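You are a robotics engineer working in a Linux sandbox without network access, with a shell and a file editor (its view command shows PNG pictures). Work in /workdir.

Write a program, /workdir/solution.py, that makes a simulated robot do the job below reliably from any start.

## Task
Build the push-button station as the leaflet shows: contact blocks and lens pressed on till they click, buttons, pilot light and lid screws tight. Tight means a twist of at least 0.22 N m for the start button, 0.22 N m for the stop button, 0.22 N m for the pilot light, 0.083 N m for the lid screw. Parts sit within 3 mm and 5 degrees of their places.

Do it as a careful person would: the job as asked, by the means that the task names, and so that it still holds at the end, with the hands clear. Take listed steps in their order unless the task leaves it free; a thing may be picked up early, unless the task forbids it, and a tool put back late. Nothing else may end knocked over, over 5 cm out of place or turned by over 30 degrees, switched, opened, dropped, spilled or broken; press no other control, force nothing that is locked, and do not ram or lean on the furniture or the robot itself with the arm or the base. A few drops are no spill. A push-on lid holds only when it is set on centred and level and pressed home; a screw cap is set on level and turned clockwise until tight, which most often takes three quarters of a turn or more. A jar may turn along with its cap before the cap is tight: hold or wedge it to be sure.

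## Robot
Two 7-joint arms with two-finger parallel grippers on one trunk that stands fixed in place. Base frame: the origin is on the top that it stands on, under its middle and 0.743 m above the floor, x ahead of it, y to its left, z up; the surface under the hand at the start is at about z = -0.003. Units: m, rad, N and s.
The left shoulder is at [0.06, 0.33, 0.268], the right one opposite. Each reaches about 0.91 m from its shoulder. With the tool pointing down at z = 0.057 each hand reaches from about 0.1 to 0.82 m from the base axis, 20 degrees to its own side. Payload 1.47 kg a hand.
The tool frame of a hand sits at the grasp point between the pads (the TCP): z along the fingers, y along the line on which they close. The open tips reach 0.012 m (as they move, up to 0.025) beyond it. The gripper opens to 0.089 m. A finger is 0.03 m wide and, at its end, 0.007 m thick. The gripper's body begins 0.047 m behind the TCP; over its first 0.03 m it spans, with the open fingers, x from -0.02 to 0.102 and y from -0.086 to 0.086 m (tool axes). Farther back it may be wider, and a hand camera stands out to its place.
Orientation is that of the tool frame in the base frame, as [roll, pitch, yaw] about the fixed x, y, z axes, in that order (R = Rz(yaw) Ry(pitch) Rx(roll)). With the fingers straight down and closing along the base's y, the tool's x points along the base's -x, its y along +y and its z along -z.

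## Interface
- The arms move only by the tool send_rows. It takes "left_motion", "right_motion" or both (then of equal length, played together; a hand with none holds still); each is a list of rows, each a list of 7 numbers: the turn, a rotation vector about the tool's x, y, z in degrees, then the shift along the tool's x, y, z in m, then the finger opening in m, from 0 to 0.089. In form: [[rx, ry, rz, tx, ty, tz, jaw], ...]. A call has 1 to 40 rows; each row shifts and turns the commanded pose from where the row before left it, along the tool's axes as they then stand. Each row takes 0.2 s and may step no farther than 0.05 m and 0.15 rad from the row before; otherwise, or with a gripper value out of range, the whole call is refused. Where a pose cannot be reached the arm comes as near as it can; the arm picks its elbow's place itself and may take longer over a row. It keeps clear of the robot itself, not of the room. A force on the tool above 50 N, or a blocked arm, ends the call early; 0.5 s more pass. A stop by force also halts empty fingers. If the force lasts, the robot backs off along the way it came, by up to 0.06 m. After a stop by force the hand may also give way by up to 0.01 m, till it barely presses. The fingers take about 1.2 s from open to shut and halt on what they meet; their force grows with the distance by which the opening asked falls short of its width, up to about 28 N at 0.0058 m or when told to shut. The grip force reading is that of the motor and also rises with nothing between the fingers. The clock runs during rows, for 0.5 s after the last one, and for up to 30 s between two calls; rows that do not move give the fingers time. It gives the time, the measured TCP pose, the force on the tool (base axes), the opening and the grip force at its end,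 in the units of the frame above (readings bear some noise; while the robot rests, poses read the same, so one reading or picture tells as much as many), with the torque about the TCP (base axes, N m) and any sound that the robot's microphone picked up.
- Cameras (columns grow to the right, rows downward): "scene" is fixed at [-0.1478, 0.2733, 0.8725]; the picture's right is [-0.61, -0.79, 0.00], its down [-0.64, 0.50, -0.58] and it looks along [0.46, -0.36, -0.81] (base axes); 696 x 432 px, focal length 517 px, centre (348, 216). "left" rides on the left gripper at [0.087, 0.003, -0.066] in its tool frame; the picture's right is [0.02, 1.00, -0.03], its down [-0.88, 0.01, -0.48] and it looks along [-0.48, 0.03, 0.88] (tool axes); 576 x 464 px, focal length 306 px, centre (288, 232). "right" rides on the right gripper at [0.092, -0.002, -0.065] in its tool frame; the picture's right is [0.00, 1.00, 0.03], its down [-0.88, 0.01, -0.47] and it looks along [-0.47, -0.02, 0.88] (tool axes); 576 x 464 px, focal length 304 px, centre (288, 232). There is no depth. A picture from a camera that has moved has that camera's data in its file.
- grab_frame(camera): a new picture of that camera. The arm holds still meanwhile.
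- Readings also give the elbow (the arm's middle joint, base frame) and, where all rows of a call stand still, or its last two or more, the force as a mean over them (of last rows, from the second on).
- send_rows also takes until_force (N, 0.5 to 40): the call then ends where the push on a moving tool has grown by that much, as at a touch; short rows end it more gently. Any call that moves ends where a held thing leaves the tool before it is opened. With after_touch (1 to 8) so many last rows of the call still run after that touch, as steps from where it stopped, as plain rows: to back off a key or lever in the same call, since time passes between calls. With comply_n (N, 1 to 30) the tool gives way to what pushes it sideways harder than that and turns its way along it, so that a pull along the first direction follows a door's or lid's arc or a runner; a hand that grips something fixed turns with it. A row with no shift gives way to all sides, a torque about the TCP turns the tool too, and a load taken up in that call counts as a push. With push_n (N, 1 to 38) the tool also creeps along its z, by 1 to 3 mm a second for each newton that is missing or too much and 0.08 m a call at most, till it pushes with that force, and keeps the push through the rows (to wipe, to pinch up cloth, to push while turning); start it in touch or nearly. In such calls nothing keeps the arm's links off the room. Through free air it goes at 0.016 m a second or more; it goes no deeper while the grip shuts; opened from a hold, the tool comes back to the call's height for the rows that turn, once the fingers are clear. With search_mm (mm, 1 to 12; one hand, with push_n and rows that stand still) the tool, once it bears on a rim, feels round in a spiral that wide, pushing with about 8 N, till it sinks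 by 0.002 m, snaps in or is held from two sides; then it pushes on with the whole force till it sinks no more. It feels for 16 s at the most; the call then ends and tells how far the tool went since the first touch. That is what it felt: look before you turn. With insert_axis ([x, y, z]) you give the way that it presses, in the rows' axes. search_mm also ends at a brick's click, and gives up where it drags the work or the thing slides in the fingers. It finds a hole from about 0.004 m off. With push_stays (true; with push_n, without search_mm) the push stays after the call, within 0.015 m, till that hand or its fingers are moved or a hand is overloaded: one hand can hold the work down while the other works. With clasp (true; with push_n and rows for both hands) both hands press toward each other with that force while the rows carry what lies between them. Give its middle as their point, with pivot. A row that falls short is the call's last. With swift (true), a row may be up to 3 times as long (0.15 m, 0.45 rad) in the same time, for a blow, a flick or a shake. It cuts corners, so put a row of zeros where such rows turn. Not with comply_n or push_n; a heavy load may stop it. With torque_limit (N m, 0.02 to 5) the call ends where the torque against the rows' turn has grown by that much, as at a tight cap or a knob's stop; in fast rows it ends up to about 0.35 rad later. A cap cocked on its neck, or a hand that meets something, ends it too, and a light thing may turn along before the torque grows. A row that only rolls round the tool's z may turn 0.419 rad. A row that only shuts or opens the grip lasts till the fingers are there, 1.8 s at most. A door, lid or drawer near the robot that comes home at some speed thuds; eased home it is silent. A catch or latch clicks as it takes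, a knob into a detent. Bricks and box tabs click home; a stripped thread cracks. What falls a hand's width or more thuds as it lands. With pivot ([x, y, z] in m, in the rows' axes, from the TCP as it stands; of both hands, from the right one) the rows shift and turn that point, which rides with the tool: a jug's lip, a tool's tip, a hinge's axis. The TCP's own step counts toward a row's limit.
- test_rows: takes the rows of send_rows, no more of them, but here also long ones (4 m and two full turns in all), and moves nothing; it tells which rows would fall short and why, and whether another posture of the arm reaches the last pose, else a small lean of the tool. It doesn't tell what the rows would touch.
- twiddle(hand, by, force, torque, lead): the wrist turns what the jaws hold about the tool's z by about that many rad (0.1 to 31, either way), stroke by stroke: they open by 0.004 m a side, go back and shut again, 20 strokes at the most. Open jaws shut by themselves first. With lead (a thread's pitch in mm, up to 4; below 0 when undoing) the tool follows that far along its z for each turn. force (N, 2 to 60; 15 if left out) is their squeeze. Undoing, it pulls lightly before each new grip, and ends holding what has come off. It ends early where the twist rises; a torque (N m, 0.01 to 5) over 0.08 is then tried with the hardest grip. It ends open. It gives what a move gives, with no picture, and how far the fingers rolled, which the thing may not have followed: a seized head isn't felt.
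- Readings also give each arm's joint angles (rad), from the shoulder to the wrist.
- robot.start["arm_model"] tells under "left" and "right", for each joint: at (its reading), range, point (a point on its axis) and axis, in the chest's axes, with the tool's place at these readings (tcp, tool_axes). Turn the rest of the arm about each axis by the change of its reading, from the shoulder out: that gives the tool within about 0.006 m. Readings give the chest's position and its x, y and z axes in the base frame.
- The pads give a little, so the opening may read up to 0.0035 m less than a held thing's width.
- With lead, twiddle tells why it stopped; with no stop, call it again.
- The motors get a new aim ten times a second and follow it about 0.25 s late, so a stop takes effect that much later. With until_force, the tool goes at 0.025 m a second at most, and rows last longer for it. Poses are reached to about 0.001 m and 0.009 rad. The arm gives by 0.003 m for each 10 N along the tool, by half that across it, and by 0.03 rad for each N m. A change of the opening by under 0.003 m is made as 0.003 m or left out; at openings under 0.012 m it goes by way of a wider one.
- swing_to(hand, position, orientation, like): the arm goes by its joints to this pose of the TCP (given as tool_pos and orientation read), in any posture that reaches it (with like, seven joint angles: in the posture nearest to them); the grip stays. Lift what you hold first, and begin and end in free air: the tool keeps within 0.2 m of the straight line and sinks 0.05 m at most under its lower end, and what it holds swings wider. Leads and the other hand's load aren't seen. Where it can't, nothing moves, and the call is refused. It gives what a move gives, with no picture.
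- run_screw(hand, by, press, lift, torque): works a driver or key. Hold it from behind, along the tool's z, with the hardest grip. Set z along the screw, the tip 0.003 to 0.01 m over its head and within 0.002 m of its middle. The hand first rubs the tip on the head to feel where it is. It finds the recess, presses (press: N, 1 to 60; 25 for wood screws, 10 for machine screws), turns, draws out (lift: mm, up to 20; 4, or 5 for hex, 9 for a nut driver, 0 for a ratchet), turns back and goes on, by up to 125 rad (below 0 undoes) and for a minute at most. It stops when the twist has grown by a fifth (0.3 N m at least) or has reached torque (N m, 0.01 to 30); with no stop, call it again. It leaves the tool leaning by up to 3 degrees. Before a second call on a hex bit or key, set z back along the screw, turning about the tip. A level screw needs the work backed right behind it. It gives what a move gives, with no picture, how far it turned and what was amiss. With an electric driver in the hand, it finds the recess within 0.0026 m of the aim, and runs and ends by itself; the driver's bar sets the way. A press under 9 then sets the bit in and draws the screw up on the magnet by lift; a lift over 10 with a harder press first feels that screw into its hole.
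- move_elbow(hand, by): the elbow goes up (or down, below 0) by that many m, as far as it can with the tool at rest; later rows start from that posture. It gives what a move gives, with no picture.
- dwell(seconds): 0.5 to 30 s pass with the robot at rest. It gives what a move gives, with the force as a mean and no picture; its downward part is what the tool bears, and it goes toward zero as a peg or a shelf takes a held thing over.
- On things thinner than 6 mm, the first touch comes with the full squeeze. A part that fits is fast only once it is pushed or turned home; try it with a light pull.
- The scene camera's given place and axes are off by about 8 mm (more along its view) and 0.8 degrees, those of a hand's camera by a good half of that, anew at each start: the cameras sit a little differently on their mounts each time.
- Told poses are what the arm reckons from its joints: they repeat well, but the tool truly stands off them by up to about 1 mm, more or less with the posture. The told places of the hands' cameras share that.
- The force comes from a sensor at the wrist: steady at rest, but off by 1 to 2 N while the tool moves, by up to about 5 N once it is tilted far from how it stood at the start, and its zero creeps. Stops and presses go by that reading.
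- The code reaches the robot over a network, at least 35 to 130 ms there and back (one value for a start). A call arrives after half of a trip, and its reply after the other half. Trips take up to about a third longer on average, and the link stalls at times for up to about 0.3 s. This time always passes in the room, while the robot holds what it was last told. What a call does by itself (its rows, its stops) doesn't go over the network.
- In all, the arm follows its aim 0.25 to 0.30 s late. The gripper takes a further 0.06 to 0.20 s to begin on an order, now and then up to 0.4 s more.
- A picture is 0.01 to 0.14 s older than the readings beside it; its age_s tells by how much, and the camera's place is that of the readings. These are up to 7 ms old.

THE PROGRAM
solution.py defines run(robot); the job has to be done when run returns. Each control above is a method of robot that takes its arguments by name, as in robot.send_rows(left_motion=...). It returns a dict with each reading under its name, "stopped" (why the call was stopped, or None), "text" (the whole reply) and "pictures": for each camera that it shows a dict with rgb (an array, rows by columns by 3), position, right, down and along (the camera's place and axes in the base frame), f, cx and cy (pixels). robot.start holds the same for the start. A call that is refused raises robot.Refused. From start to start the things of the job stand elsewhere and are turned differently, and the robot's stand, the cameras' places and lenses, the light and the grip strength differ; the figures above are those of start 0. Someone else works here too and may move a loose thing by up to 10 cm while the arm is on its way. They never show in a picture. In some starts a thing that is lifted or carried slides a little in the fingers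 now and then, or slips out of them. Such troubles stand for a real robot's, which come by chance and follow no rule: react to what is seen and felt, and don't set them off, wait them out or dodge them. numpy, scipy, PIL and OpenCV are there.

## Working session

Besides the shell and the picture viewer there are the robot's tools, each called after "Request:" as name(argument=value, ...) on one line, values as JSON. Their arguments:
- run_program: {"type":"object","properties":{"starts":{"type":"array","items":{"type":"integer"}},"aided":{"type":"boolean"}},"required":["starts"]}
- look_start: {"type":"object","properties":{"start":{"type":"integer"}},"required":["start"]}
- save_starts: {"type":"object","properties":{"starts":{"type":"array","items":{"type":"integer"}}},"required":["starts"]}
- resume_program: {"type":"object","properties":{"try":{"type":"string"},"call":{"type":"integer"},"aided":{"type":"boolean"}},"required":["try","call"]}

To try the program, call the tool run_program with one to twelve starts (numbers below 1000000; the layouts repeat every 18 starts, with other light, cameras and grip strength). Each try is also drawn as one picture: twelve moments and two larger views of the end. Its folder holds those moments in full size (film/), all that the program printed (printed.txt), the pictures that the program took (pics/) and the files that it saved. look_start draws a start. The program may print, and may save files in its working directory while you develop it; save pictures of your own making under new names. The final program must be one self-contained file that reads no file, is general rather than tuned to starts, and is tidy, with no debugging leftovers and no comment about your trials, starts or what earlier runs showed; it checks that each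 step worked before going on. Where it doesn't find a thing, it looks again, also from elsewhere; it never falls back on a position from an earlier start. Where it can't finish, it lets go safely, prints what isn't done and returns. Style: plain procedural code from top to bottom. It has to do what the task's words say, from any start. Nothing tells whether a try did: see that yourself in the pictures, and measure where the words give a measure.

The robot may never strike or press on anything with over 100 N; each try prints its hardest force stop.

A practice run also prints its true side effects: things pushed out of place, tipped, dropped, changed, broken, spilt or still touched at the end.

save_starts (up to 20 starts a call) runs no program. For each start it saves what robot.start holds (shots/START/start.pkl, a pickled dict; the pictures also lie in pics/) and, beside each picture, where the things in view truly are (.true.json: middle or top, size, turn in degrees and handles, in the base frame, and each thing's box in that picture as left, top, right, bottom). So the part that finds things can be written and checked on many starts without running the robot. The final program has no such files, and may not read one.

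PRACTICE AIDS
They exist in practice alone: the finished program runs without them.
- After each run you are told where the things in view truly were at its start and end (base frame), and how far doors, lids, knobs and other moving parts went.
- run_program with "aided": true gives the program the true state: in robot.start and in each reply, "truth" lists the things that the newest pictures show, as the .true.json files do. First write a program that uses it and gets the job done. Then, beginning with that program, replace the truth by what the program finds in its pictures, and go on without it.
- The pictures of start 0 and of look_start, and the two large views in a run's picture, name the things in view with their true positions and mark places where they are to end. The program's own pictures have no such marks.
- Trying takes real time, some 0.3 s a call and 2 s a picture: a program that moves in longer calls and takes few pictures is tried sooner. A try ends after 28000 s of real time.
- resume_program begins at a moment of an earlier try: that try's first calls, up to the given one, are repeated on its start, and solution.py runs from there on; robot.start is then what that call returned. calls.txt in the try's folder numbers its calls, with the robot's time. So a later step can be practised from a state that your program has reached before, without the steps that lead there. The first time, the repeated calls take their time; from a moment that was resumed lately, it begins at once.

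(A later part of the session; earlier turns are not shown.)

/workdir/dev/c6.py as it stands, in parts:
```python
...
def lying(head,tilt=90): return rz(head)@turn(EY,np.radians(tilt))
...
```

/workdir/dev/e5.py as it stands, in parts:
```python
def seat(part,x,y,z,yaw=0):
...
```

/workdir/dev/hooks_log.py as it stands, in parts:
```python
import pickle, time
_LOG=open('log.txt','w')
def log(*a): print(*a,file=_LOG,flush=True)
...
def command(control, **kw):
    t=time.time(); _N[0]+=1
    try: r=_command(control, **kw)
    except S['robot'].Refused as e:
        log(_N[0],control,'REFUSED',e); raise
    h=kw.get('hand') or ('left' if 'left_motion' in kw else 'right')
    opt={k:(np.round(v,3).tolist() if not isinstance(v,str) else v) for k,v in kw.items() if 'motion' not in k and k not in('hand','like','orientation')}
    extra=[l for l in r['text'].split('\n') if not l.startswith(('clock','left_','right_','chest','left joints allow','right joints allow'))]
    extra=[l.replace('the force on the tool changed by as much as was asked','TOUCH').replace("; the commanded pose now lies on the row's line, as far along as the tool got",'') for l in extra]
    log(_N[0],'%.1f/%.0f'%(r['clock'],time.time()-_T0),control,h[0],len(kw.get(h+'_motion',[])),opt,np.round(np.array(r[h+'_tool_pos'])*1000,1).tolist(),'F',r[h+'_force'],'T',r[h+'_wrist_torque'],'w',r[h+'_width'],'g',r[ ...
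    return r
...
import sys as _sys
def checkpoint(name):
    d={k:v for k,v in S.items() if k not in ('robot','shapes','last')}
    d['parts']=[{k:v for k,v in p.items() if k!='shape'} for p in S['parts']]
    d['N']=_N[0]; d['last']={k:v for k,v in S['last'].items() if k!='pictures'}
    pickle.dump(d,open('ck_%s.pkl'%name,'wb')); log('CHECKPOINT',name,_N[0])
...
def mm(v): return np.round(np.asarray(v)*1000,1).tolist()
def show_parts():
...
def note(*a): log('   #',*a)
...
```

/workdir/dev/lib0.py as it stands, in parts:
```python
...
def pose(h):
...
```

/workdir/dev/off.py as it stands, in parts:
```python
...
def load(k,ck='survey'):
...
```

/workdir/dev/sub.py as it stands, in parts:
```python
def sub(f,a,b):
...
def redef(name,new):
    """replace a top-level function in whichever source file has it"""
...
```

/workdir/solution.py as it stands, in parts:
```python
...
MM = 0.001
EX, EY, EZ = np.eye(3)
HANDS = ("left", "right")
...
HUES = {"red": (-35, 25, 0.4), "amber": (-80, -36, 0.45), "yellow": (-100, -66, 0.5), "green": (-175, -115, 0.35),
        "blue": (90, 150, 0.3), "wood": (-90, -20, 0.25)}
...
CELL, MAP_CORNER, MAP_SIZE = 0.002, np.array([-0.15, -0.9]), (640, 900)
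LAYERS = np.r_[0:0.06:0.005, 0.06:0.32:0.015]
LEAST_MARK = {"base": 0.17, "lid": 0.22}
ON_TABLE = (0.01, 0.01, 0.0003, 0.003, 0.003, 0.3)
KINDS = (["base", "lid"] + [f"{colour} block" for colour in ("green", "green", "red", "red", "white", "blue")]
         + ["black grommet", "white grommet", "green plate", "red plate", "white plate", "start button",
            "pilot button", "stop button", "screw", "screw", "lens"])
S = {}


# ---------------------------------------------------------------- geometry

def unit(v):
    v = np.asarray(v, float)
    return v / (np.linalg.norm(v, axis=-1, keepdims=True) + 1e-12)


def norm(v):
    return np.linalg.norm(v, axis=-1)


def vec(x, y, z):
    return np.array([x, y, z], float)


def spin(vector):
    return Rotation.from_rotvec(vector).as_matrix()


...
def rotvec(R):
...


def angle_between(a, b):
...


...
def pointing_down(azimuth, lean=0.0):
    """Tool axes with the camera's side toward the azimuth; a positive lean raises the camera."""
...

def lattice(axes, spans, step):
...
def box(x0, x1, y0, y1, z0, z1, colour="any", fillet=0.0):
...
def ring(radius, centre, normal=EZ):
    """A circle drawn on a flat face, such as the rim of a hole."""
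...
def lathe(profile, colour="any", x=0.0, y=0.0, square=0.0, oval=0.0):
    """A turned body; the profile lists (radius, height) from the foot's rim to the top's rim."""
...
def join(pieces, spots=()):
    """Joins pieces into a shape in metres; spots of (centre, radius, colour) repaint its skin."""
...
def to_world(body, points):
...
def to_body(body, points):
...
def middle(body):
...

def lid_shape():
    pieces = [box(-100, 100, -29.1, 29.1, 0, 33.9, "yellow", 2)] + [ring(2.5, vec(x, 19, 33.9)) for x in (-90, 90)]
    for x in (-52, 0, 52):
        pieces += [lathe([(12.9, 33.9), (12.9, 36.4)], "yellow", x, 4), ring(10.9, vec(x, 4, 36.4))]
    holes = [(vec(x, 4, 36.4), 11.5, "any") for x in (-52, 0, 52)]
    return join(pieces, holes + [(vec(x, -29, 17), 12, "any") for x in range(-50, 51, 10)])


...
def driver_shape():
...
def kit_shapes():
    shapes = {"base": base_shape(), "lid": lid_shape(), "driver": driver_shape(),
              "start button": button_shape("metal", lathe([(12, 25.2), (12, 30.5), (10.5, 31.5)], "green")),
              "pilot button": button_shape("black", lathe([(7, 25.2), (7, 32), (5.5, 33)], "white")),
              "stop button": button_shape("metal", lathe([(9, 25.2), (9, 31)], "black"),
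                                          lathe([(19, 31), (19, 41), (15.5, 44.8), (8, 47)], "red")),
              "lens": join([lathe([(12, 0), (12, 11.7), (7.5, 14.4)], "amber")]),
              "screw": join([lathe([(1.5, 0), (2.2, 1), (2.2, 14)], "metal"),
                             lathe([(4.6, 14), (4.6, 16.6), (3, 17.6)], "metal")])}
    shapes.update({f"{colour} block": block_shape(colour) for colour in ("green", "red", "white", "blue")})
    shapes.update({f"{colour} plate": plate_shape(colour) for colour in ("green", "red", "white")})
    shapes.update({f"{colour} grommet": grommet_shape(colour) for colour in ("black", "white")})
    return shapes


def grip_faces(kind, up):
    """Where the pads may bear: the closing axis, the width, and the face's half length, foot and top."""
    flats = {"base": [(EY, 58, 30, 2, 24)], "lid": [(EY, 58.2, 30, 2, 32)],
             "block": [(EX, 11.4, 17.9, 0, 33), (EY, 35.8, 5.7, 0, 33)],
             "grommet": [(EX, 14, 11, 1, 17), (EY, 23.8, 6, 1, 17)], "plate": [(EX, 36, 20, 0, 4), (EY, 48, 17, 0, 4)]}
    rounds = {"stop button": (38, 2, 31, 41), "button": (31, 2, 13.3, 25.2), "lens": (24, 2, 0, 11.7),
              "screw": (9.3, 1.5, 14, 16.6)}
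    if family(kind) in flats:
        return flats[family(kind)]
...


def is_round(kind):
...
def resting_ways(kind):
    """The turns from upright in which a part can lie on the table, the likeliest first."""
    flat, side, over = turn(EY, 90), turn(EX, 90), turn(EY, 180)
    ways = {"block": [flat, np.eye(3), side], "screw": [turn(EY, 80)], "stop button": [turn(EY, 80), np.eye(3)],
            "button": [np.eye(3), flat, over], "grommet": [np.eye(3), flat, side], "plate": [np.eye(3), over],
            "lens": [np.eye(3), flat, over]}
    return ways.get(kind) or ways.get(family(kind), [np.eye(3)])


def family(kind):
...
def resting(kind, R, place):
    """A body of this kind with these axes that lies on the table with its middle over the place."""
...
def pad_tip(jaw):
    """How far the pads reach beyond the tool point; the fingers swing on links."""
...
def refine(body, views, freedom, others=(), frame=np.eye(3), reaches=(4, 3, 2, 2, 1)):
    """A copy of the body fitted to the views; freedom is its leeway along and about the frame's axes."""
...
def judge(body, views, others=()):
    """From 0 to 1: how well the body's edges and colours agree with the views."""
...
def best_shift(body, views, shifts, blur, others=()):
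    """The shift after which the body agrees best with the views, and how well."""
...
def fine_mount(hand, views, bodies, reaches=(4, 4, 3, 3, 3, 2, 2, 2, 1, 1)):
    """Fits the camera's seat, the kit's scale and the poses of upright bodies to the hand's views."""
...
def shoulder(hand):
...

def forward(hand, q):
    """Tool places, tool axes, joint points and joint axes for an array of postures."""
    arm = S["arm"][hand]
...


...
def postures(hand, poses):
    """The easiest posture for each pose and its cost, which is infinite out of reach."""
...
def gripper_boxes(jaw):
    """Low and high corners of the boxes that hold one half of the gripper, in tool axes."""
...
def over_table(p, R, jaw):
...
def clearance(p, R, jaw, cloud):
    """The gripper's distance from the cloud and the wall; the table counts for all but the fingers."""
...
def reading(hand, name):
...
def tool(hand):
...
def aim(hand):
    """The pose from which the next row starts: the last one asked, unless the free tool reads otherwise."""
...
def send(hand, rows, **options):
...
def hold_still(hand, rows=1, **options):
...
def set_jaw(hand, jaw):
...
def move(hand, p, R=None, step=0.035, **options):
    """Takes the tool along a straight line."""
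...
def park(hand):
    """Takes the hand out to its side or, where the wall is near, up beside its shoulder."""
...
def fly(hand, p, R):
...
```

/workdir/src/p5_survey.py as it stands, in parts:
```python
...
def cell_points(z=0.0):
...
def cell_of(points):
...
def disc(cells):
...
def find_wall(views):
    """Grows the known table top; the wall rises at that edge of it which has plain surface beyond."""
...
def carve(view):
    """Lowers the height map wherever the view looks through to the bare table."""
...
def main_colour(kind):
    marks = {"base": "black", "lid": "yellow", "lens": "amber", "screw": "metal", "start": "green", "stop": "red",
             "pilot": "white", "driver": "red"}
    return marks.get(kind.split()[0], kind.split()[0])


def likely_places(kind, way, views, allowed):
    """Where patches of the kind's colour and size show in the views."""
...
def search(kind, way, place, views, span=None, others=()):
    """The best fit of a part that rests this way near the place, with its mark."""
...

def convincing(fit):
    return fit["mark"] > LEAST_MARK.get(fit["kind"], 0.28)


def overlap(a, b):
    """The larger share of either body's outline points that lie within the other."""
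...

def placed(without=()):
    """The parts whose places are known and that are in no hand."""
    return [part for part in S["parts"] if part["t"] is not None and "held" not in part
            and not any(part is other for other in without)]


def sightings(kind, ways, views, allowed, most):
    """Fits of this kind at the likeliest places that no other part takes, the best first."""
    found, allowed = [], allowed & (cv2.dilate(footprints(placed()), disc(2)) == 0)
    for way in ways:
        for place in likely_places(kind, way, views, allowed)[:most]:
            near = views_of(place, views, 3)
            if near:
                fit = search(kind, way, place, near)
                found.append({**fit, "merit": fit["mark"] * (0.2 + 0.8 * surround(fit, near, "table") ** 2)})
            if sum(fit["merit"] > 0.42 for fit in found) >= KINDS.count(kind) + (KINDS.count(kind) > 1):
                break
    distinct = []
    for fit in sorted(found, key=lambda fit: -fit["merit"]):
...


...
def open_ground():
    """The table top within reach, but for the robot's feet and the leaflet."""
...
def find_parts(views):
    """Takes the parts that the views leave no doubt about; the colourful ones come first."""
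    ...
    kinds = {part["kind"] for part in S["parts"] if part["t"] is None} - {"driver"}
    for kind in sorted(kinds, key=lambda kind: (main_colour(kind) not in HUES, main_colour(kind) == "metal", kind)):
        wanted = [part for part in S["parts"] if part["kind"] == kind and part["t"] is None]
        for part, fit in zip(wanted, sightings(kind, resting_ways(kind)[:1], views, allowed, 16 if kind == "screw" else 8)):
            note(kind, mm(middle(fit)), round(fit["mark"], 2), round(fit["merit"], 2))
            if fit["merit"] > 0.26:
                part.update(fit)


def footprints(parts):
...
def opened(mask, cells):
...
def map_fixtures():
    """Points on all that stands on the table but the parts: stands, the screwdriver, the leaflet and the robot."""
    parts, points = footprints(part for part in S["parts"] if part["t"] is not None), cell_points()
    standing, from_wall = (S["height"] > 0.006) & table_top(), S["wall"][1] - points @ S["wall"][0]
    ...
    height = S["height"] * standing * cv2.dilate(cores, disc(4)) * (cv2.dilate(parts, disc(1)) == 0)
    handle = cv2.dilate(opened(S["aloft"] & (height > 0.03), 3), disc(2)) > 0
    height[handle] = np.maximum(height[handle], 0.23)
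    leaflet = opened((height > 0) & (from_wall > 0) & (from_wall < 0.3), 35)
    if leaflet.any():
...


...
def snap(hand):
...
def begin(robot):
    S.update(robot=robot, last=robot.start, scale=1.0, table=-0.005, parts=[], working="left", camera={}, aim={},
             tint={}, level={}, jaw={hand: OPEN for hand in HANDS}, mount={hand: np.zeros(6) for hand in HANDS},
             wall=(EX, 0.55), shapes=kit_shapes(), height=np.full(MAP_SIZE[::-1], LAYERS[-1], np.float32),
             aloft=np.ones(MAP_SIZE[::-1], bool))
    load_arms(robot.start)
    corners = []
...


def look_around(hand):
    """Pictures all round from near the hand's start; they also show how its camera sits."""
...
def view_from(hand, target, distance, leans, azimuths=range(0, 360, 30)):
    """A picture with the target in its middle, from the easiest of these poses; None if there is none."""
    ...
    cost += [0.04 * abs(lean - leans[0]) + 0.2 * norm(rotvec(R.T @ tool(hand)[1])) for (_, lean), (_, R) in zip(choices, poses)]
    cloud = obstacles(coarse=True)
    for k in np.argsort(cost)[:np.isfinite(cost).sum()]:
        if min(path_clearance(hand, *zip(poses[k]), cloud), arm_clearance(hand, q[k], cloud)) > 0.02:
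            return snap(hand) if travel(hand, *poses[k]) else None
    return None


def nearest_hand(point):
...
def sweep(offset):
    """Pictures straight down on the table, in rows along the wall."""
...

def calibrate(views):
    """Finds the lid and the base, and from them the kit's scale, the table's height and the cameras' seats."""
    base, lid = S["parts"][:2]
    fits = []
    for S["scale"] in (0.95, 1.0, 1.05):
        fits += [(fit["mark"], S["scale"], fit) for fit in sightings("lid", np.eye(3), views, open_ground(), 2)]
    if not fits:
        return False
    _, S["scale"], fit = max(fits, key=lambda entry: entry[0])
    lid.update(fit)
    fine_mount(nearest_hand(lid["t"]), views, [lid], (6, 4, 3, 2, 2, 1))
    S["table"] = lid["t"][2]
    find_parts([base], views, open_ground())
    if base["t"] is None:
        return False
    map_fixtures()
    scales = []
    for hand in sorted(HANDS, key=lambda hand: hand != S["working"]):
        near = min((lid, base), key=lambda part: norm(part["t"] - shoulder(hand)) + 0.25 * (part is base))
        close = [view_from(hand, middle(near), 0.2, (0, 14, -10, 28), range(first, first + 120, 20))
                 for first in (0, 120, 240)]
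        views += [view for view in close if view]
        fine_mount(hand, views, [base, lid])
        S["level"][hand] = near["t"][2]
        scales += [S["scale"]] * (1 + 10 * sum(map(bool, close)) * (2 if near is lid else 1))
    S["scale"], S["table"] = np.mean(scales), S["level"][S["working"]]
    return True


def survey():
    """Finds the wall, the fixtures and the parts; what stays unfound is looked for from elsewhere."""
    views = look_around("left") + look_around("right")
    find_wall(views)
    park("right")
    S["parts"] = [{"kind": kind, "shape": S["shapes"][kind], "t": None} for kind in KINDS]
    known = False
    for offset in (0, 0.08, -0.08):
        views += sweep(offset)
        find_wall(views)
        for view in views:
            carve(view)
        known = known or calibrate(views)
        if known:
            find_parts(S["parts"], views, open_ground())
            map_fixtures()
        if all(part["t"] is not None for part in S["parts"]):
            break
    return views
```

```bash
cd /workdir && export OMP_NUM_THREADS=1 OPENBLAS_NUM_THREADS=1 && cp -r src old/src_ctx5 && python - <<'E'
exec(open('dev/sub.py').read())
# ---- p1
sub('p1','''LEAST_MARK = {"base": 0.17, "lid": 0.22}
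ON_TABLE = (0.01, 0.01, 0.0003, 0.003, 0.003, 0.3)
KINDS = (["base", "lid"] + [f"{colour} block" for colour in ("green", "green", "red", "red", "white", "blue")]
         + ["black grommet", "white grommet", "green plate", "red plate", "white plate", "start button",
            "pilot button", "stop button", "screw", "screw", "lens"])
S = {}
''','''ON_TABLE = (0.01, 0.01, 0.0003, 0.003, 0.003, 0.3)
LOOSE = (0.01, 0.01, 0.01, 0.2, 0.2, 0.3)

# The leaflet's steps: each part with its seat in the base's frame, in mm.
STEPS = ([(f"{colour} block", 26 * k - 65, 4, 3.6) for k, colour in enumerate("green green red red white blue".split())],
         [("black grommet", -98.5, -9, 7), ("white grommet", 98.5, -9, 7)],
         [("lid", 0, 0, 24.1)],
         [("green plate", -52, 4, 58), ("red plate", 0, 4, 58), ("white plate", 52, 4, 58)],
         [("start button", -52, 4, 48.7), ("pilot button", 52, 4, 48.7), ("stop button", 0, 4, 48.7)],
         [("screw", -90, 19, 44), ("screw", 90, 19, 44)],
         [("lens", 52, 4, 73.9)])
# Per family, in mm over the seat: where a part first meets the station, where it rests once it is in, and
# the highest rest that still counts as in; then how far up the part the fingertips stay, and its symmetry.
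FITS = {"block": (7.4, 4, 5.9, 22, 180), "grommet": (17, 0, 2.5, 11, 180), "lid": (31, 0, 2.3, 10, 360),
        "plate": (2.5, 0, 1.5, 0.9, 360), "button": (13.3, 5.3, 8.5, 16, 30), "screw": (14, 10.5, 11.5, 7, 15),
        "lens": (8, 4, 6, 2, 30)}
S = {}


def need(condition, complaint):
    if not condition:
        raise RuntimeError(complaint)
''')
# ---- p2
redef('lid_shape','''
def lid_shape(foot=0.0, below=()):
    top = foot + 33.9
    pieces = [box(-100, 100, -29.1, 29.1, foot, top, "yellow", 2), *below] + [ring(2.5, vec(x, 19, top)) for x in (-90, 90)]
    for x in (-52, 0, 52):
        pieces += [lathe([(12.9, top), (12.9, top + 2.5)], "yellow", x, 4), ring(10.9, vec(x, 4, top + 2.5))]
    holes = [(vec(x, 4, top + 2.5), 11.5, "any") for x in (-52, 0, 52)]
    return join(pieces, holes + [(vec(x, -29, foot + 17), 12, "any") for x in range(-50, 51, 10)])
''')
sub('p2','''"driver": driver_shape(),
''','''"driver": driver_shape(),
              "box": lid_shape(24.1, [box(-100, 100, -29, 29, 0.5, 24, "black")]),
''')
sub('p2','''"lid": [(EY, 58.2, 30, 2, 32)],''','''"lid": [(EY, 58.2, 30, 2, 32)], "box": [],''')
sub('p2','''{"stop button": (38, 2, 31, 41), "button": (31, 2, 13.3, 25.2), "lens": (24, 2, 0, 11.7),
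              "screw": (9.3, 1.5, 14, 16.6)}''','''{"stop button": (38, 2, 31.8, 40.8), "button": (30.8, 2, 13.9, 25.2), "lens": (24, 2, 0, 11),
              "screw": (9.3, 1.5, 14, 16.6), "driver": (30.5, 4, 146, 190)}''')
sub('p2',''' "box": [],''','')
sub('p2','''"screw": [turn(EY, 80)], "stop button": [turn(EY, 80), np.eye(3)],''','''"screw": [turn(EY, 80)], "stop button": [turn(EY, 80), np.eye(3), over],''')
sub('p2','''"lens": [np.eye(3), flat, over]}''','''"lens": [np.eye(3), flat, over], "driver": [flat]}''')
# ---- p4
sub('p4','''def forward(''','''def other_hand(hand):
    return HANDS[1 - HANDS.index(hand)]


def forward(''')
redef('arm_clearance','''
def spine(hand, q):
    """Points along the arm from the wrist to the elbow."""
    points = forward(hand, q[None])[2][0]
    return points[5] + np.linspace(0, 1, 6)[:, None] * (points[3] - points[5])


def arm_clearance(hand, q, cloud):
    """The forearm's distance from the table, the wall, the cloud, the mast and the other arm's shoulder."""
    points = spine(hand, q)
    tall = cloud[cloud[:, 2] > points[:, 2].min() - 0.11]
    wall = S["wall"][1] - (points @ S["wall"][0]).max() - 0.03
    posts = norm((points[:, None] - [0 * EZ, shoulder(other_hand(hand))])[..., :2]) - [0.03, 0.09]
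    return min(norm(tall[:, None] - points).min(initial=1.0), points[:, 2].min() - S["table"], wall, posts.min()) - 0.06
''')
redef('obstacles','''
def placed(without=()):
    """The parts whose places are known and that are in no hand; what is seated goes with the base."""
    parts = [part for part in S["parts"] if part["t"] is not None and "held" not in part
             and not any(part is other for other in without)]
    return [part for part in parts if not part.get("seated") or parts[0] is S["base"]]


def obstacles(without=(), coarse=False):
    """Points on the fixtures, on the placed parts and on the hand that holds the station."""
    cloud = np.vstack([S["fixtures"]] + [to_world(part, part["shape"]["cloud"]) for part in placed(without)]
                      + ([S["brace"]["cloud"]] if S["brace"] else []))
    if coarse:
        cell = np.floor(cloud / 0.012).astype(np.int64) @ [1, 1000, 1000000]
        cloud = cloud[np.unique(cell, return_index=True)[1]]
    return cloud
''')
redef('command','''
def forget(part):
    """Notes that the part is no longer where it was thought to be."""
    part.update(hint=middle(part), t=None, seated=False)
    part.pop("held", None)


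def command(control, **arguments):
    """Calls the robot and follows what the hands hold."""
    reply = S["last"] = getattr(S["robot"], control)(**arguments)
    S["heard"] += str(reply.get("heard", ""))
    for part in S["parts"]:
        if "held" in part:
            hold(part["held"], part, *part["in hand"])
            if "left the tool" in str(reply["stopped"]) or reading(part["held"], "width") < part["width"] - 4 * MM:
                forget(part)
                raise RuntimeError(f"the {part['kind']} slipped out of the fingers")
    return reply


def hold(hand, part, offset, axes):
    """Notes how the part sits in the hand."""
    p, R = tool(hand)
    part.update({"held": hand, "in hand": (offset, axes), "t": p + R @ offset, "R": R @ axes})
''')
redef('travel','''
def work_with(hand):
    """Clears the other hand away and takes over the table's height as this hand reckons it."""
    if S["working"] != hand:
        if not S["brace"]:
            park(S["working"])
        step = S["level"].get(hand, S["table"]) - S["table"]
        for part in placed():
            part["t"] = part["t"] + EZ * step
        S.update(working=hand, table=S["table"] + step)


def travel(hand, p, R):
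    """Takes the hand from free air to a pose in free air, over whatever stands between."""
    work_with(hand)
    need(fly(hand, p, R), f"the {hand} arm did not get through")
''')
# ---- p5
s=open('src/p5_survey.py').read(); a=s.index('def placed('); b=s.index('def sightings('); open('src/p5_survey.py','w').write(s[:a]+s[b:])
sub('p5','''"lid": "yellow", "lens"''','''"lid": "yellow", "box": "yellow", "lens"''')
sub('p5','''"start": "green", "stop": "red",
             "pilot"''','''"start": "green",
             "stop": "red", "pilot"''')
redef('convincing','''
def is_large(kind):
    return kind in ("base", "lid", "box")


def convincing(fit):
    return fit["mark"] > (0.2 if is_large(fit["kind"]) else 0.26)
''')
sub('p5','''            if sum(fit["merit"] > 0.42 for fit in found) >= KINDS.count(kind) + (KINDS.count(kind) > 1):
                break
''','')
sub('p5','''            note(kind, mm(middle(fit)), round(fit["mark"], 2), round(fit["merit"], 2))
''','')
sub('p5','''key=lambda kind: (main_colour(kind) not in HUES, main_colour(kind) == "metal", kind)):''','''key=lambda kind: (main_colour(kind) not in HUES, is_round(kind), kind)):''')
sub('p5','''footprints(part for part in S["parts"] if part["t"] is not None), cell_points()''','''footprints(part for part in placed() if part is not S["driver"]), cell_points()''')
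sub('p5','''    handle = cv2.dilate(opened(S["aloft"] & (height > 0.03), 3), disc(2)) > 0
    height[handle] = np.maximum(height[handle], 0.23)
''','''    S["height"][(height == 0) & (cv2.dilate(parts, disc(8)) > 0)] = 0
    handle = cv2.dilate(opened(S["aloft"] & (height > 0.03), 3), disc(2)) > 0
    height[handle] = np.maximum(height[handle], 0.23)
    if "stand" in S:
        around = norm((points - S["stand"]["t"])[..., :2]) < 0.07
        height[around] = np.minimum(height[around], 0.075)
''')
sub('p5','''aloft=np.ones(MAP_SIZE[::-1], bool))
''','''aloft=np.ones(MAP_SIZE[::-1], bool), brace=None, heard="", avoid=[])
    S["steps"] = [[{"kind": kind, "seat": vec(*seat)} for kind, *seat in step] for step in STEPS]
    S["base"], S["driver"] = {"kind": "base"}, {"kind": "driver"}
    S["parts"] = [S["base"], *sum(S["steps"], []), S["driver"]]
    for part in S["parts"]:
        part.update(shape=S["shapes"][part["kind"]], t=None)
''')
sub('p5',' parts=[], working',' working')
sub('p5','''            return snap(hand) if travel(hand, *poses[k]) else None
    return None
''','''            work_with(hand)
            return snap(hand) if fly(hand, *poses[k]) else None
    return None


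def close_ups(hand, target, distance, leans=(0, 14, -10, 28), count=3):
    """Pictures of the target from all round."""
    sector = 360 // count
    views = [view_from(hand, target, distance, leans, range(first, first + sector - 30, 20)) for first in range(0, 360, sector)]
    return [view for view in views if view]
''')
redef('calibrate','''
def calibrate(views):
    """Finds the lid and the base, and from them the kit's scale, the table's height and the cameras' seats."""
    base, (lid,) = S["base"], S["steps"][2]
    base["t"] = lid["t"] = None
    fits = []
    for S["scale"] in (0.95, 1.0, 1.05):
        fits += [(fit["mark"], S["scale"], fit) for fit in sightings("lid", [np.eye(3)], views, open_ground(), 2)]
    need(fits, "the lid was not found")
    _, S["scale"], fit = max(fits, key=lambda entry: entry[0])
    lid.update(fit)
    fine_mount(nearest_hand(lid["t"]), views, [lid], (6, 4, 3, 2, 2, 1))
    S["table"] = lid["t"][2]
    fits = sightings("base", [np.eye(3)], views, open_ground(), 3)
    need(fits, "the base was not found")
    base.update(fits[0])
    map_fixtures()
    scales = []
    for hand in sorted(HANDS, key=lambda hand: hand != nearest_hand(lid["t"])):
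        near = min((lid, base), key=lambda part: norm(part["t"] - shoulder(hand)) + 0.25 * (part is base))
        close = close_ups(hand, middle(near), 0.2) or close_ups(hand, middle(near), 0.33, (28, -14, 42))
        need(close, "there is no view of the station")
        views += close
        for _ in range(2):
            fit = search(near["kind"], np.eye(3), middle(near), close)
            if fit["mark"] > judge(near, close):
                near.update(fit)
            fine_mount(hand, views, [base, lid])
        need(judge(near, close) > 0.25, f"the {near['kind']} was not found")
        S["table"] = S["level"][hand] = near["t"][2]
        scales += [S["scale"]] * len(close) * (2 if near is lid else 1)
    S["scale"] = np.mean(scales)
    base["t"][2] = lid["t"][2] = S["table"]


def inspect(kind, place):
    """The best fit, in close-ups, of a part of this kind near the place; it may lie on other things."""
    hand, distance = nearest_hand(place), 0.24 if is_large(kind) or kind == "driver" else 0.17
    views = close_ups(hand, place, distance) or close_ups(hand, place, distance + 0.1, (14, 28, -14, 42))
    others = [part for part in placed() if norm(middle(part) - place) < 0.12]
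    near = norm((cell_points() - place)[..., :2]) < 0.03
    fits = [{"kind": kind, "mark": 0.0}]
    for way in resting_ways(kind) if views else []:
        fit = search(kind, way, [*likely_places(kind, way, views, near), place][0], views, others=others)
        propped = refine(fit, views, LOOSE, others, reaches=(12, 10, 8, 6, 4, 3, 2, 2))
        raised = to_world(propped, propped["shape"]["cloud"])[:, 2].min() - S["table"]
        tilted = angle_between(propped["R"][2], fit["R"][2]) > 3.5 and not is_round(kind)
        fits += [fit] + [{**propped, "mark": judge(propped, views, others) - 0.06}] * int(raised > (-2 if tilted else 2.5) * MM)
    return max(fits, key=lambda fit: fit["mark"])


def pick_out(part, views, allowed):
    """Checks the likeliest sightings of the part from near by; tells whether one of them is the part."""
    kind = part["kind"]
    for fit in sightings(kind, resting_ways(kind), views, allowed, 12 if kind == "screw" else 5)[:3]:
        if fit["merit"] > 0.06:
            fit = inspect(kind, middle(fit))
            if fit["mark"] > 0.3 and all(overlap(fit, other) < 0.4 for other in placed()):
                part.update(fit)
                map_fixtures()
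                return True
    return False


def look_for(part):
    """Finds a part whose place is not known: where it was last seen, then all over the table."""
    if part["t"] is None and "hint" in part:
        place = vec(*part["hint"][:2], S["table"])
        near = norm(cell_points(S["table"]) - place) < 0.25
        pick_out(part, close_ups(nearest_hand(place), place, 0.3, (14, 28, 0, -14)), open_ground() & near)
    for offset in (0.04, -0.06):
        if part["t"] is None:
            pick_out(part, sweep(offset), open_ground())
    need(part["t"] is not None, f"the {part['kind']} was not found")
''')
redef('survey','''
def survey():
    """Finds the wall, the fixtures and the parts."""
    views = look_around("left") + look_around("right")
    find_wall(views)
    park("right")
    for offset in (0, 0.08, -0.08):
        views += sweep(offset)
        find_wall(views)
        for view in views:
            carve(view)
        if attempt(calibrate, views):
            break
    need(len(S["level"]) == 2, "the base and the lid were not found")
    find_parts(views)
    map_fixtures()
    for part in reversed(S["parts"][:-1]):
        if part["t"] is None:
            pick_out(part, views, open_ground())
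    S["handles"] = likely_places("driver", np.eye(3), views, cv2.dilate(np.uint8(S["aloft"]), disc(5)) * open_ground())
''')
E
cat > src/p6_handle.py <<'E'


# ---------------------------------------------------------------- choosing grips
# A grip holds the tool's pose in the part's frame. A floor is a plane in that frame, as an upward
# way and a height, that the fingertips must stay above.

def floor_under(body):
    """The floor that a body rests on."""
    return body["R"][2], (body["shape"]["cloud"] @ body["R"][2]).min() * S["scale"] + 0.9 * MM


def grips(kind, floors):
    """The grips that cover most of a face of the part and keep the fingertips above the floors."""
    found, scale, ups = [], S["scale"], np.array([up for up, _ in floors])
    turning, offsets = (ups @ ups[0]).min() < 0.7, (0, -4, 4) if family(kind) in ("block", "grommet") else (0,)
    for axis, width, half, foot, top in grip_faces(kind, ups[0]):
        if np.abs(ups @ axis).max() > 0.45:
            continue
        centre = vec(*S["shapes"][kind]["middle"][:2], (foot + top) / 2 * MM) * scale
        face = lattice([np.cross(axis, EZ), EZ], [half, (top - foot) / 2], 0.7) * MM * scale
        width, down = width * MM * scale, -unit(ups[-1] - axis * (axis @ ups[-1]))
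        for lean in range(-80, 81, 8) if turning else (0, -12, 12, -24, 24, -40, 40):
            ahead = turn(axis, lean) @ down
            if (ups @ ahead).max() > -0.12:
                continue
            side, slides = np.cross(axis, ahead), np.arange(-14, 14.1) * MM
            depths = np.full(len(slides), (face @ ahead).max() + 5 * MM)
            for up, height in floors:
                spare = (centre + np.outer(slides, side)) @ up - height - 15.7 * MM * abs(side @ up)
                depths = np.minimum(depths, (spare - (width / 2 + 7 * MM) * abs(axis @ up)) / -(ahead @ up))
            cover = np.minimum(14.6 * MM - np.abs(face @ side - slides[:, None]), depths[:, None] - MM - face @ ahead)
            cover = np.clip(cover / (2 * MM), 0, 1).mean(1)
            best = np.argmax(cover * (1 - 8 * np.abs(slides)))
            for k in {int(np.clip(best + offset, 0, len(slides) - 1)) for offset in offsets}:
                if cover[k] > (0.08 if turning and family(kind) != "plate" else 0.005):
                    p = centre + side * slides[k] + ahead * (depths[k] - pad_tip(width) - MM)
                    cost = 0.6 * (1 - cover[k]) + 0.03 * abs(k - best) + (0 if turning else 0.04 * abs(lean))
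                    found += [{"p": p, "R": np.c_[sign * side, sign * axis, ahead], "width": width, "cost": cost}
                              for sign in (1, -1)]
    return found


def fitting_grips(kind, floors):
    """The grips with which a part can go into its seat: from straight above, but for what is picked up lying."""
    return [grip for grip in grips(kind, floors) if kind in ("screw", "driver")
            or grip["R"][2, 2] < -0.999 and (family(kind) != "plate" or abs(grip["R"][1, 1]) > 0.9)]


def grip_pose(body, grip):
    return body["t"] + body["R"] @ grip["p"], body["R"] @ grip["R"]


def grip_costs(hand, choices, bodies, cloud):
    """Per grip and body: what reach and lack of room cost; infinite where it cannot be done."""
    poses = [grip_pose(body, grip) + (grip["width"] + 4 * MM,) for grip in choices for body in bodies]
    cost = np.array([0 if norm(p - 0.25 * R[:, 2] - shoulder(hand)) < 0.74 and over_table(p, R, jaw) > 6 * MM else np.inf
                     for p, R, jaw in poses], float)
    live = np.flatnonzero(cost == 0)
    for k, q, effort in zip(live, *postures(hand, [poses[k] for k in live])) if len(live) else ():
        (p, R, jaw), room = poses[k], 0
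        if np.isfinite(effort):
            near = cloud[np.abs(cloud[:, :2] - (p - 0.1 * R[:, 2])[:2]).max(1) < 0.22]
            room = min(clearance(p, R, jaw, near), clearance(p + 0.04 * EZ, R, jaw, near), arm_clearance(hand, q, cloud[::4]))
        cost[k] = effort + 1.5 * (1 - min(room / 0.015, 1)) ** 2 + 0.002 / room if room > 0.4 * MM else np.inf
        cost[k] += sum(2 * (side == hand and norm(p - p0) < 0.02 and np.sum(R * R0) > 2.9) for side, p0, R0 in S["avoid"])
    return cost.reshape(len(choices), len(bodies)) + [body.get("cost", 0) for body in bodies]


def carries(bodies, goals, choices, cloud):
    """For each body the cheapest carry to one of the goals: its cost, hand, grip and goal."""
    plans = [(np.inf, None, None, None)] * len(bodies)
    few, many = (bodies, goals) if len(bodies) <= len(goals) else (goals, bodies)
    for hand in HANDS if choices and few else ():
        first = grip_costs(hand, choices, few, cloud) + [[grip["cost"] + 0.4 * (hand != S["working"])] for grip in choices]
        kept = np.argsort(first.min(1))[:min(np.isfinite(first).any(1).sum(), max(200 // len(many), 8))]
        for k, second in zip(kept, grip_costs(hand, [choices[k] for k in kept], many, cloud)):
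            take, put = (first[k], second) if few is bodies else (second, first[k])
            plans = [min(plan, (cost + put.min(), hand, choices[k], goals[put.argmin()]), key=lambda plan: plan[0])
                     for plan, cost in zip(plans, take)]
    return plans


def free_room(part):
    """Per cell, the distance from all that stands on the table but the part."""
    return cv2.distanceTransform(np.uint8(~S["taken"] & (footprints(placed([part])) == 0)), cv2.DIST_L2, 5) * CELL


def stagings(part, way, hands):
    """Poses on clear places, well within reach of these hands, in which the part could be set down."""
    room, points = free_room(part), cell_points(S["table"])
    score = 10 * np.minimum(room, 0.1) - 0.5 * norm(points - middle(part)) - 0.5 * norm(points - S["base"]["t"])
    for hand in hands:
        score -= 8 * np.maximum(np.abs(norm(points[..., :2] - shoulder(hand)[:2]) - 0.42) - 0.12, 0)
    score[(room < 0.012 + norm(np.ptp(part["shape"]["cloud"], axis=0)) / 2)
          | (points @ S["wall"][0] > S["wall"][1] - 0.18)] = -np.inf
    bodies = []
    while len(bodies) < 24 + 12 * min(part.get("setbacks", 0), 2) and np.isfinite(score.max()):
        spot = points.reshape(-1, 3)[score.argmax()]
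        score[norm(points - spot) < 0.08] = -np.inf
        bodies += [resting(part["kind"], turn(EZ, yaw) @ way, spot) for yaw in range(0, 360, 30)]
    return bodies


def route(part):
    """The ways of resting that the part has to go through, from the last one back to its own."""
    kind = part["kind"]
    way = max(resting_ways(kind), key=lambda way: way[2] @ part["R"][2])
    if way[2, 2] > 0.9 or kind in ("screw", "driver"):
        return [way]
    halfway = turn(EX, 80) if family(kind) == "plate" else min(resting_ways(kind), key=lambda way: abs(way[2, 2]))
    return [np.eye(3), way] if way[2, 2] > -0.5 else [np.eye(3), halfway, way]


def next_carry(part, goals, floor):
    """The next carry of the part: to a goal if a grip allows it, else to a place with better grips."""
    kind, cloud, ways, allowed = part["kind"], obstacles([part]), route(part), fitting_grips
    hands = {nearest_hand(goals[0]["t"]), nearest_hand(part["t"])}
    if norm((goals[0]["t"] - shoulder(nearest_hand(part["t"])))[:2]) < 0.58 and not part.get("setbacks"):
        hands = {nearest_hand(part["t"])}
    for way in ways:
        if way is ways[-1]:
            direct = carries([part], goals, allowed(kind, [floor_under(part), floor]), cloud)[0]
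            if direct[0] < min((goal.get("cost", 0) for goal in goals), default=0) + 4.5:
                return direct
        bodies = stagings(part, way, hands)
        below = floor_under(resting(kind, way, EZ))
        costs = [plan[0] + 2 for plan in carries(bodies, goals, allowed(kind, [below, floor]), cloud)]
        goals = [{**body, "cost": cost} for body, cost in zip(bodies, costs) if cost < min(min(costs) + 2, 99)]
        floor, allowed = below, grips
    return min(direct, carries([part], goals, grips(kind, [floor_under(part), floor]), cloud)[0], key=lambda plan: plan[0])


# ---------------------------------------------------------------- taking and setting down

def in_sight_of(part):
    """The other parts that may hide some of this one."""
    return [other for other in S["parts"] if other is not part and other["t"] is not None
            and not (other["kind"] == "lid" and other.get("seated"))
            and norm(middle(other) - middle(part)) < (0.2 if is_large(other["kind"]) or is_large(part["kind"]) else 0.07)]


def seat_pose(part, over=0.0, yaw=0.0, aside=(0, 0)):
    """The part as it would stand in its seat, or so many mm over and beside it."""
    return {"kind": part["kind"], "shape": part["shape"], "yaw": yaw, "R": S["base"]["R"] @ turn(EZ, yaw),
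            "t": to_world(S["base"], (part["seat"] + [*aside, over]) * MM)}


def follow_base():
    for part in S["parts"]:
        if part.get("seated"):
            part.update(seat_pose(part))


def refit(part, views):
    """Fits a part on the table afresh; it has to lie about where it did."""
    others = in_sight_of(part)
    shift = best_shift(part, views, lattice([EX, EY], [5 * MM] * 2, 0.6 * MM), 1.5, others)[0]
    fits = [refine({**part, "t": part["t"] + k * shift}, views, ON_TABLE, others, reaches=(6, 4, 3, 2, 2, 1)) for k in (0, 1)]
    fit = max(({**fit, "mark": judge(fit, views, others)} for fit in fits), key=lambda fit: fit["mark"])
    if not convincing(fit):
        forget(part)
        raise RuntimeError(f"the {part['kind']} is not where it was")
    part.update(fit, R=spin(EZ * rotvec(fit["R"] @ part["R"].T)[2]) @ part["R"])
    follow_base()


def fit_in_hand(hand, part, view):
    """Fits the held part afresh. Its distance from the camera is left alone unless it has slid."""
    p, R = tool(hand)
    ray = unit(np.cross(np.cross(R[:, 1], middle(part) - view["c"]), R[:, 1]))
    frame, reaches, long = np.c_[np.cross(R[:, 1], ray), R[:, 1], ray], (6, 4, 3, 2, 2, 1), part is S["driver"]
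    free = (3 * MM, (1.5 if long else 0.3) * MM, 3 * MM, 0.02 if long else 0.005, 0.1, 0.005)
    fit = refine(part, [view], free if long else (1.5 * MM, 0.3 * MM, 0.02 * MM, 0.005, 0.03, 0.005), (), frame, reaches)
    trials = []
    for tip in (turn(R[:, 1], angle) for angle in range(-24, 25, 4)):
        pads = p + 0.015 * R[:, 2]
        body = {**part, "R": tip @ part["R"], "t": pads + tip @ (part["t"] - pads)}
        shift, score = best_shift(body, [view], lattice(R.T[::2], [9 * MM] * 2, MM), 1.5)
        trials.append((score, {**body, "t": body["t"] + shift}))
    slid = max((refine(body, [view], free, (), frame, reaches) for body in (fit, max(trials, key=lambda entry: entry[0])[1])),
               key=lambda body: judge(body, [view]))
    if norm(middle(slid) - middle(part)) > 1.8 * MM and judge(slid, [view]) > 1.12 * judge(fit, [view]) + 0.02:
        fit = slid
    hold(hand, part, (fit["t"] - p) @ R, R.T @ fit["R"])


def tool_for(part, goal):
    """The tool pose that brings the held part to the goal."""
    offset, axes = part["in hand"]
    R = goal["R"] @ axes.T
    return goal["t"] - R @ offset, R


def descend(hand, p, R, before=3 * MM, beyond=3 * MM, force=4.0):
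    """Goes down to the pose and a little beyond, the last bit slowly; tells whether it touched."""
    reply = move(hand, p + EZ * before, R, step=0.01, until_force=force + 3)
    if not reply["stopped"]:
        reply = move(hand, p - EZ * beyond, R, step=MM, until_force=force)
    return bool(reply["stopped"])


def rise(hand, height):
    return move(hand, aim(hand)[0] + EZ * height, step=0.02)


def pick(hand, part, grip, lift=0.05):
    p, R = grip_pose(part, grip)
    width, room = grip["width"], clearance(p, R, grip["width"], obstacles([part]))
    jaw = width + 2 * np.clip(room - 1.5 * MM, 2 * MM, 6 * MM)
    S["avoid"].append((hand, p, R))
    travel(hand, p + (lift + 0.015) * EZ, R)
    set_jaw(hand, jaw)
    if part is not S["driver"] or part["R"][2, 2] < 0.9:
        refit(part, [snap(hand)])
    p, R = grip_pose(part, grip)
    move(hand, p + (lift - 0.005) * EZ, R)
    growth = (pad_tip(width) - pad_tip(jaw)) * -R[2, 2]
    thin = family(part["kind"]) in ("plate", "screw")
    if descend(hand, p, R, beyond=thin * (growth + 3 * MM)):
        rise(hand, growth + 0.7 * MM)
    need(norm(tool(hand)[0] - p) < 3 * MM + thin * (growth + MM) * (tool(hand)[0][2] < p[2]), f"the fingers did not get to the {part['kind']}")
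    if abs(set_jaw(hand, 0) + MM - width) > 3 * MM:
        forget(part)
        raise RuntimeError(f"the fingers missed the {part['kind']}")
    p, R = tool(hand)
    offset = (part["t"] - p) @ R
    offset[1] = -(grip["p"] @ grip["R"])[1]
    part.update({"from": {"t": part["t"], "R": part["R"]}, "width": reading(hand, "width")})
    hold(hand, part, offset, grip["R"].T)
    need(not rise(hand, lift)["stopped"], f"the {part['kind']} did not come free")
    S["avoid"].pop()


def loosen(hand, gap=4 * MM):
    set_jaw(hand, reading(hand, "width") + 2 * gap + 1.5 * MM)


def let_go(hand, part, gap=4 * MM):
    del part["held"]
    loosen(hand, gap)


def set_down(hand, part, goal):
    p, R = tool_for(part, goal)
    S["avoid"].append((hand, p, R))
    travel(hand, p + 0.04 * EZ, R)
    fit_in_hand(hand, part, snap(hand))
    descend(hand, *tool_for(part, goal), beyond=4 * MM)
    need(norm(middle(part) - middle({**part, **goal})) < 8 * MM, f"something is in the way of the {part['kind']}")
    let_go(hand, part)
    part.update(t=vec(*part["t"][:2], goal["t"][2]), R=goal["R"])
    follow_base()
    rise(hand, 0.06)
    S["avoid"].pop()
    refit(part, [snap(hand)])


def take(part, plan, lift=0.05):
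    """Picks the part up as planned; gives the hand and the goal."""
    cost, hand, grip, goal = plan
    need(np.isfinite(cost), f"there is no grip for the {part['kind']}")
    level = S["table"]
    work_with(hand)
    pick(hand, part, grip, lift)
    return hand, {**goal, "t": goal["t"] + EZ * (S["table"] - level)}


def shift_to(part, goals):
    """Carries the part to one of these poses on the table."""
    need(goals, f"there is no room for the {part['kind']}")
    choices = grips(part["kind"], [floor_under(part), floor_under(goals[0])])
    hand, goal = take(part, carries([part], goals, choices, obstacles([part]))[0])
    set_down(hand, part, goal)


def uncover(part, cramped):
    """Sets aside a part that lies on this one or, if it is cramped, close beside it."""
    for other in sorted(placed([part, S["base"], S["driver"]]), key=lambda other: norm(middle(other) - middle(part))):
        shared = np.sum(cv2.dilate(footprints([part]), disc(12 * cramped)) & footprints([other]))
        if shared > 6 and not other.get("seated") and (cramped or middle(other)[2] > middle(part)[2] + MM):
            return shift_to(other, stagings(other, route(other)[-1], [nearest_hand(other["t"])]))


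def fetch(part):
    """Gets the part into a hand with a grip that suits its seat; gives the hand and the part's turn there."""
    floor, symmetry = FITS[family(part["kind"])][3:]
    uncover(part, False)
    for _ in range(6):
        plan = next_carry(part, [seat_pose(part, 8 * (part["kind"] == "screw"), yaw) for yaw in range(0, 360, symmetry)],
                          (EZ, floor * MM * S["scale"]))
        if not np.isfinite(plan[0]):
            uncover(part, True)
        hand, goal = take(part, plan)
        if "yaw" in goal:
            return hand, goal["yaw"]
        set_down(hand, part, goal)
    raise RuntimeError(f"no grip of the {part['kind']} suits its seat")
E
cat > src/p7_task.py <<'E'


# ---------------------------------------------------------------- seating parts

def over_seat(part, body=None):
    """How far the part stands from its seat, in mm along the base's axes."""
    return to_body(S["base"], (body or part)["t"]) / MM - part["seat"]


def look_at_station(hand, part, goal):
    """Brings the held part to the goal and fits both it and the station afresh."""
    travel(hand, *tool_for(part, goal))
    view = snap(hand)
    fit_in_hand(hand, part, view)
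    refit(S["base"], [view])


def lower_in(hand, part, yaw):
    """Sets the held part into its seat as far as a light push takes it; where it catches, it tries a little aside."""
    rim, rest, limit = FITS[family(part["kind"])][:3]
    S["avoid"].append((hand, *tool_for(part, seat_pose(part, 0, yaw))))
    for k in range(8):
        if k % 3 == 0:
            camera = tool_for(part, seat_pose(part))[1][:, 0] @ S["base"]["R"]
            look_at_station(hand, part, seat_pose(part, max(42, 60 - part["seat"][2]), yaw, -95 * camera[:2] * (part["kind"] == "lid")))
            move(hand, *tool_for(part, seat_pose(part, max(rim + 11, 26), yaw)))
        aside = turn(EZ, 137 * k)[:2, 0] * 0.75 * np.sqrt(k)
        descend(hand, *tool_for(part, seat_pose(part, rest, yaw, aside)), (rim - rest + 2.5) * MM, 2.5 * MM)
        if over_seat(part)[2] < limit or "snap" in S["heard"]:
            return S["avoid"].pop()
        rise(hand, max(rim + 3 - over_seat(part)[2], 3) * MM)
    raise RuntimeError(f"the {part['kind']} did not go in")


def press(hand):
    """Pushes firmly along the fingers and eases off; tells whether something clicked."""
    for force in (30, 38):
        if "snap" not in S["heard"]:
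            hold_still(hand, 6, push_n=force)
    hold_still(hand, 6, push_n=1)
    return "snap" in S["heard"]


def grips_from_above(height, width, azimuths):
    """Grips along a part's axis, with the fingertips at this height on it."""
    return [{"p": EZ * (height + pad_tip(width) + MM), "R": pointing_down(azimuth), "width": width, "cost": 0}
            for azimuth in azimuths]


def reach_over(hand, part, grip, jaw):
    """Takes the empty hand over a seated part, looks at the station and gives the grip's pose."""
    p, R = grip_pose(part, grip)
    travel(hand, p + 0.06 * EZ, R)
    set_jaw(hand, jaw)
    refit(S["base"], [snap(hand)])
    p, R = grip_pose(part, grip)
    move(hand, p + 0.03 * EZ, R)
    return p, R


def press_home(part):
    """Presses a seated block or lens with the fingertips till it clicks."""
    height, width, step = (15, 0.0, 30) if part["kind"] == "lens" else (33, 0.014, 180)
    choices = grips_from_above((height + 4) * MM * S["scale"], width, range(0, 360, step))
    cost, hand, grip, _ = carries([part], [part], choices, obstacles([part]))[0]
    need(np.isfinite(cost), f"the {part['kind']} is out of reach")
    S["heard"] = ""
    descend(hand, *reach_over(hand, part, grip, width), beyond=8 * MM)
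    clicked = press(hand)
    sunk = grip_pose(part, grip)[0][2] - tool(hand)[0][2]
    rise(hand, 0.05)
    need(clicked or sunk > 3 * MM, f"the {part['kind']} did not click")
    part["fast"] = True


def sits_well(part, views):
    """Whether the views show the part in its seat."""
    others, (_, rest, limit, _, _) = in_sight_of(part), FITS[family(part["kind"])]
    fits = [refine(seat_pose(part, over), views, (2 * MM, 2 * MM, MM, 0.02, 0.02, 0.03), others) for over in (0, min(rest, 4))]
    fit = max(fits, key=lambda fit: judge(fit, views, others))
    off = over_seat(part, fit)
    return judge(fit, views, others) > 0.22 and norm(off[:2]) < 2.5 and off[2] < limit + 0.5


def confirm_seat(hand, part):
    """Looks at the seated part from where the hand is and, in doubt, from all round."""
    part.update(seat_pose(part), seated=True)
    if part["kind"] != "lid" and sits_well(part, [snap(hand)]):
        return
    views = close_ups(hand, middle(part), 0.2 if part["kind"] == "lid" else 0.16)
    if not sits_well(part, views):
        forget(part)
        raise RuntimeError(f"the {part['kind']} does not sit in its place")


def install(part):
    """Fetches the part and puts it into its seat."""
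    look_for(part)
    hand, yaw = fetch(part)
    kind, S["heard"] = family(part["kind"]), ""
    lower_in(hand, part, yaw)
    part["fast"] = press(hand) if kind in ("block", "lens") else kind not in ("button", "screw")
    let_go(hand, part, 2.5 * MM)
    if kind == "button":
        part.update(seat_pose(part), seated=True)
        roll(hand, np.degrees(-wrist_roll(hand)) - 150)
        run_down(hand, 300, 6)
        loosen(hand, 3 * MM)
    rise(hand, 0.06)
    confirm_seat(hand, part)
    if kind == "lid":
        S["base"].update(kind="box", shape=S["shapes"]["box"])


# ---------------------------------------------------------------- holding the station

def awkwardness(places, axis, tall):
    """How badly a station on these places, with its length along the axis, suits two hands."""
    ends = [places + k * 0.09 * axis for k in (1, -1)]
    crowding = sum(np.maximum(0.15 - tall[cell_of(end)], 0) for end in ends)
    return norm((places - 0.3 * EX)[..., :2] / [0.1, 0.08]) ** 2 + 5 * axis[0] ** 2 + 100 * crowding


def place_station():
    """Moves the base between the arms if that gives the hands clearly more room."""
    base, places = S["base"], lattice([EX, EY], [0.16, 0.2], 0.01) + 0.32 * EX
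    clear = np.ones(MAP_SIZE[::-1], np.uint8)
    clear[cell_of(S["fixtures"][S["fixtures"][:, 2] > S["table"] + 0.065])] = 0
    tall, room = cv2.distanceTransform(clear, cv2.DIST_L2, 5) * CELL, free_room(base)
    outline = np.vstack([lattice([EX, EY], [0.1, 0.03], 0.0099), lattice([EX, EY], [0.015, 0.043], 0.014)]) * S["scale"]
    now, goals = awkwardness(base["t"], base["R"][:, 0], tall), []
    for R in (turn(EZ, yaw) for yaw in range(0, 360, 10)):
        cost = awkwardness(places, R[:, 0], tall)
        cost[room[cell_of(places[:, None] + outline @ R.T)].min(1) < 0.018] = np.inf
        if cost.min() < 0.7 * now - 1:
            goals.append({**resting("base", R, places[cost.argmin()]), "cost": cost.min()})
    if goals:
        shift_to(base, goals)


def arm_cloud(hand, q, jaw):
    """Points on the gripper and the forearm in this posture."""
    p, R = (value[0] for value in forward(hand, q[None])[:2])
    halves = np.vstack([np.stack(np.meshgrid(*[np.linspace(a, b, int((b - a) / 0.015) + 2) for a, b in ends.T]), -1).reshape(-1, 3)
                        for ends in gripper_boxes(jaw)])
    balls = spine(hand, q)[:, None] + 0.06 * unit(lattice(np.eye(3), [2] * 3, 1))
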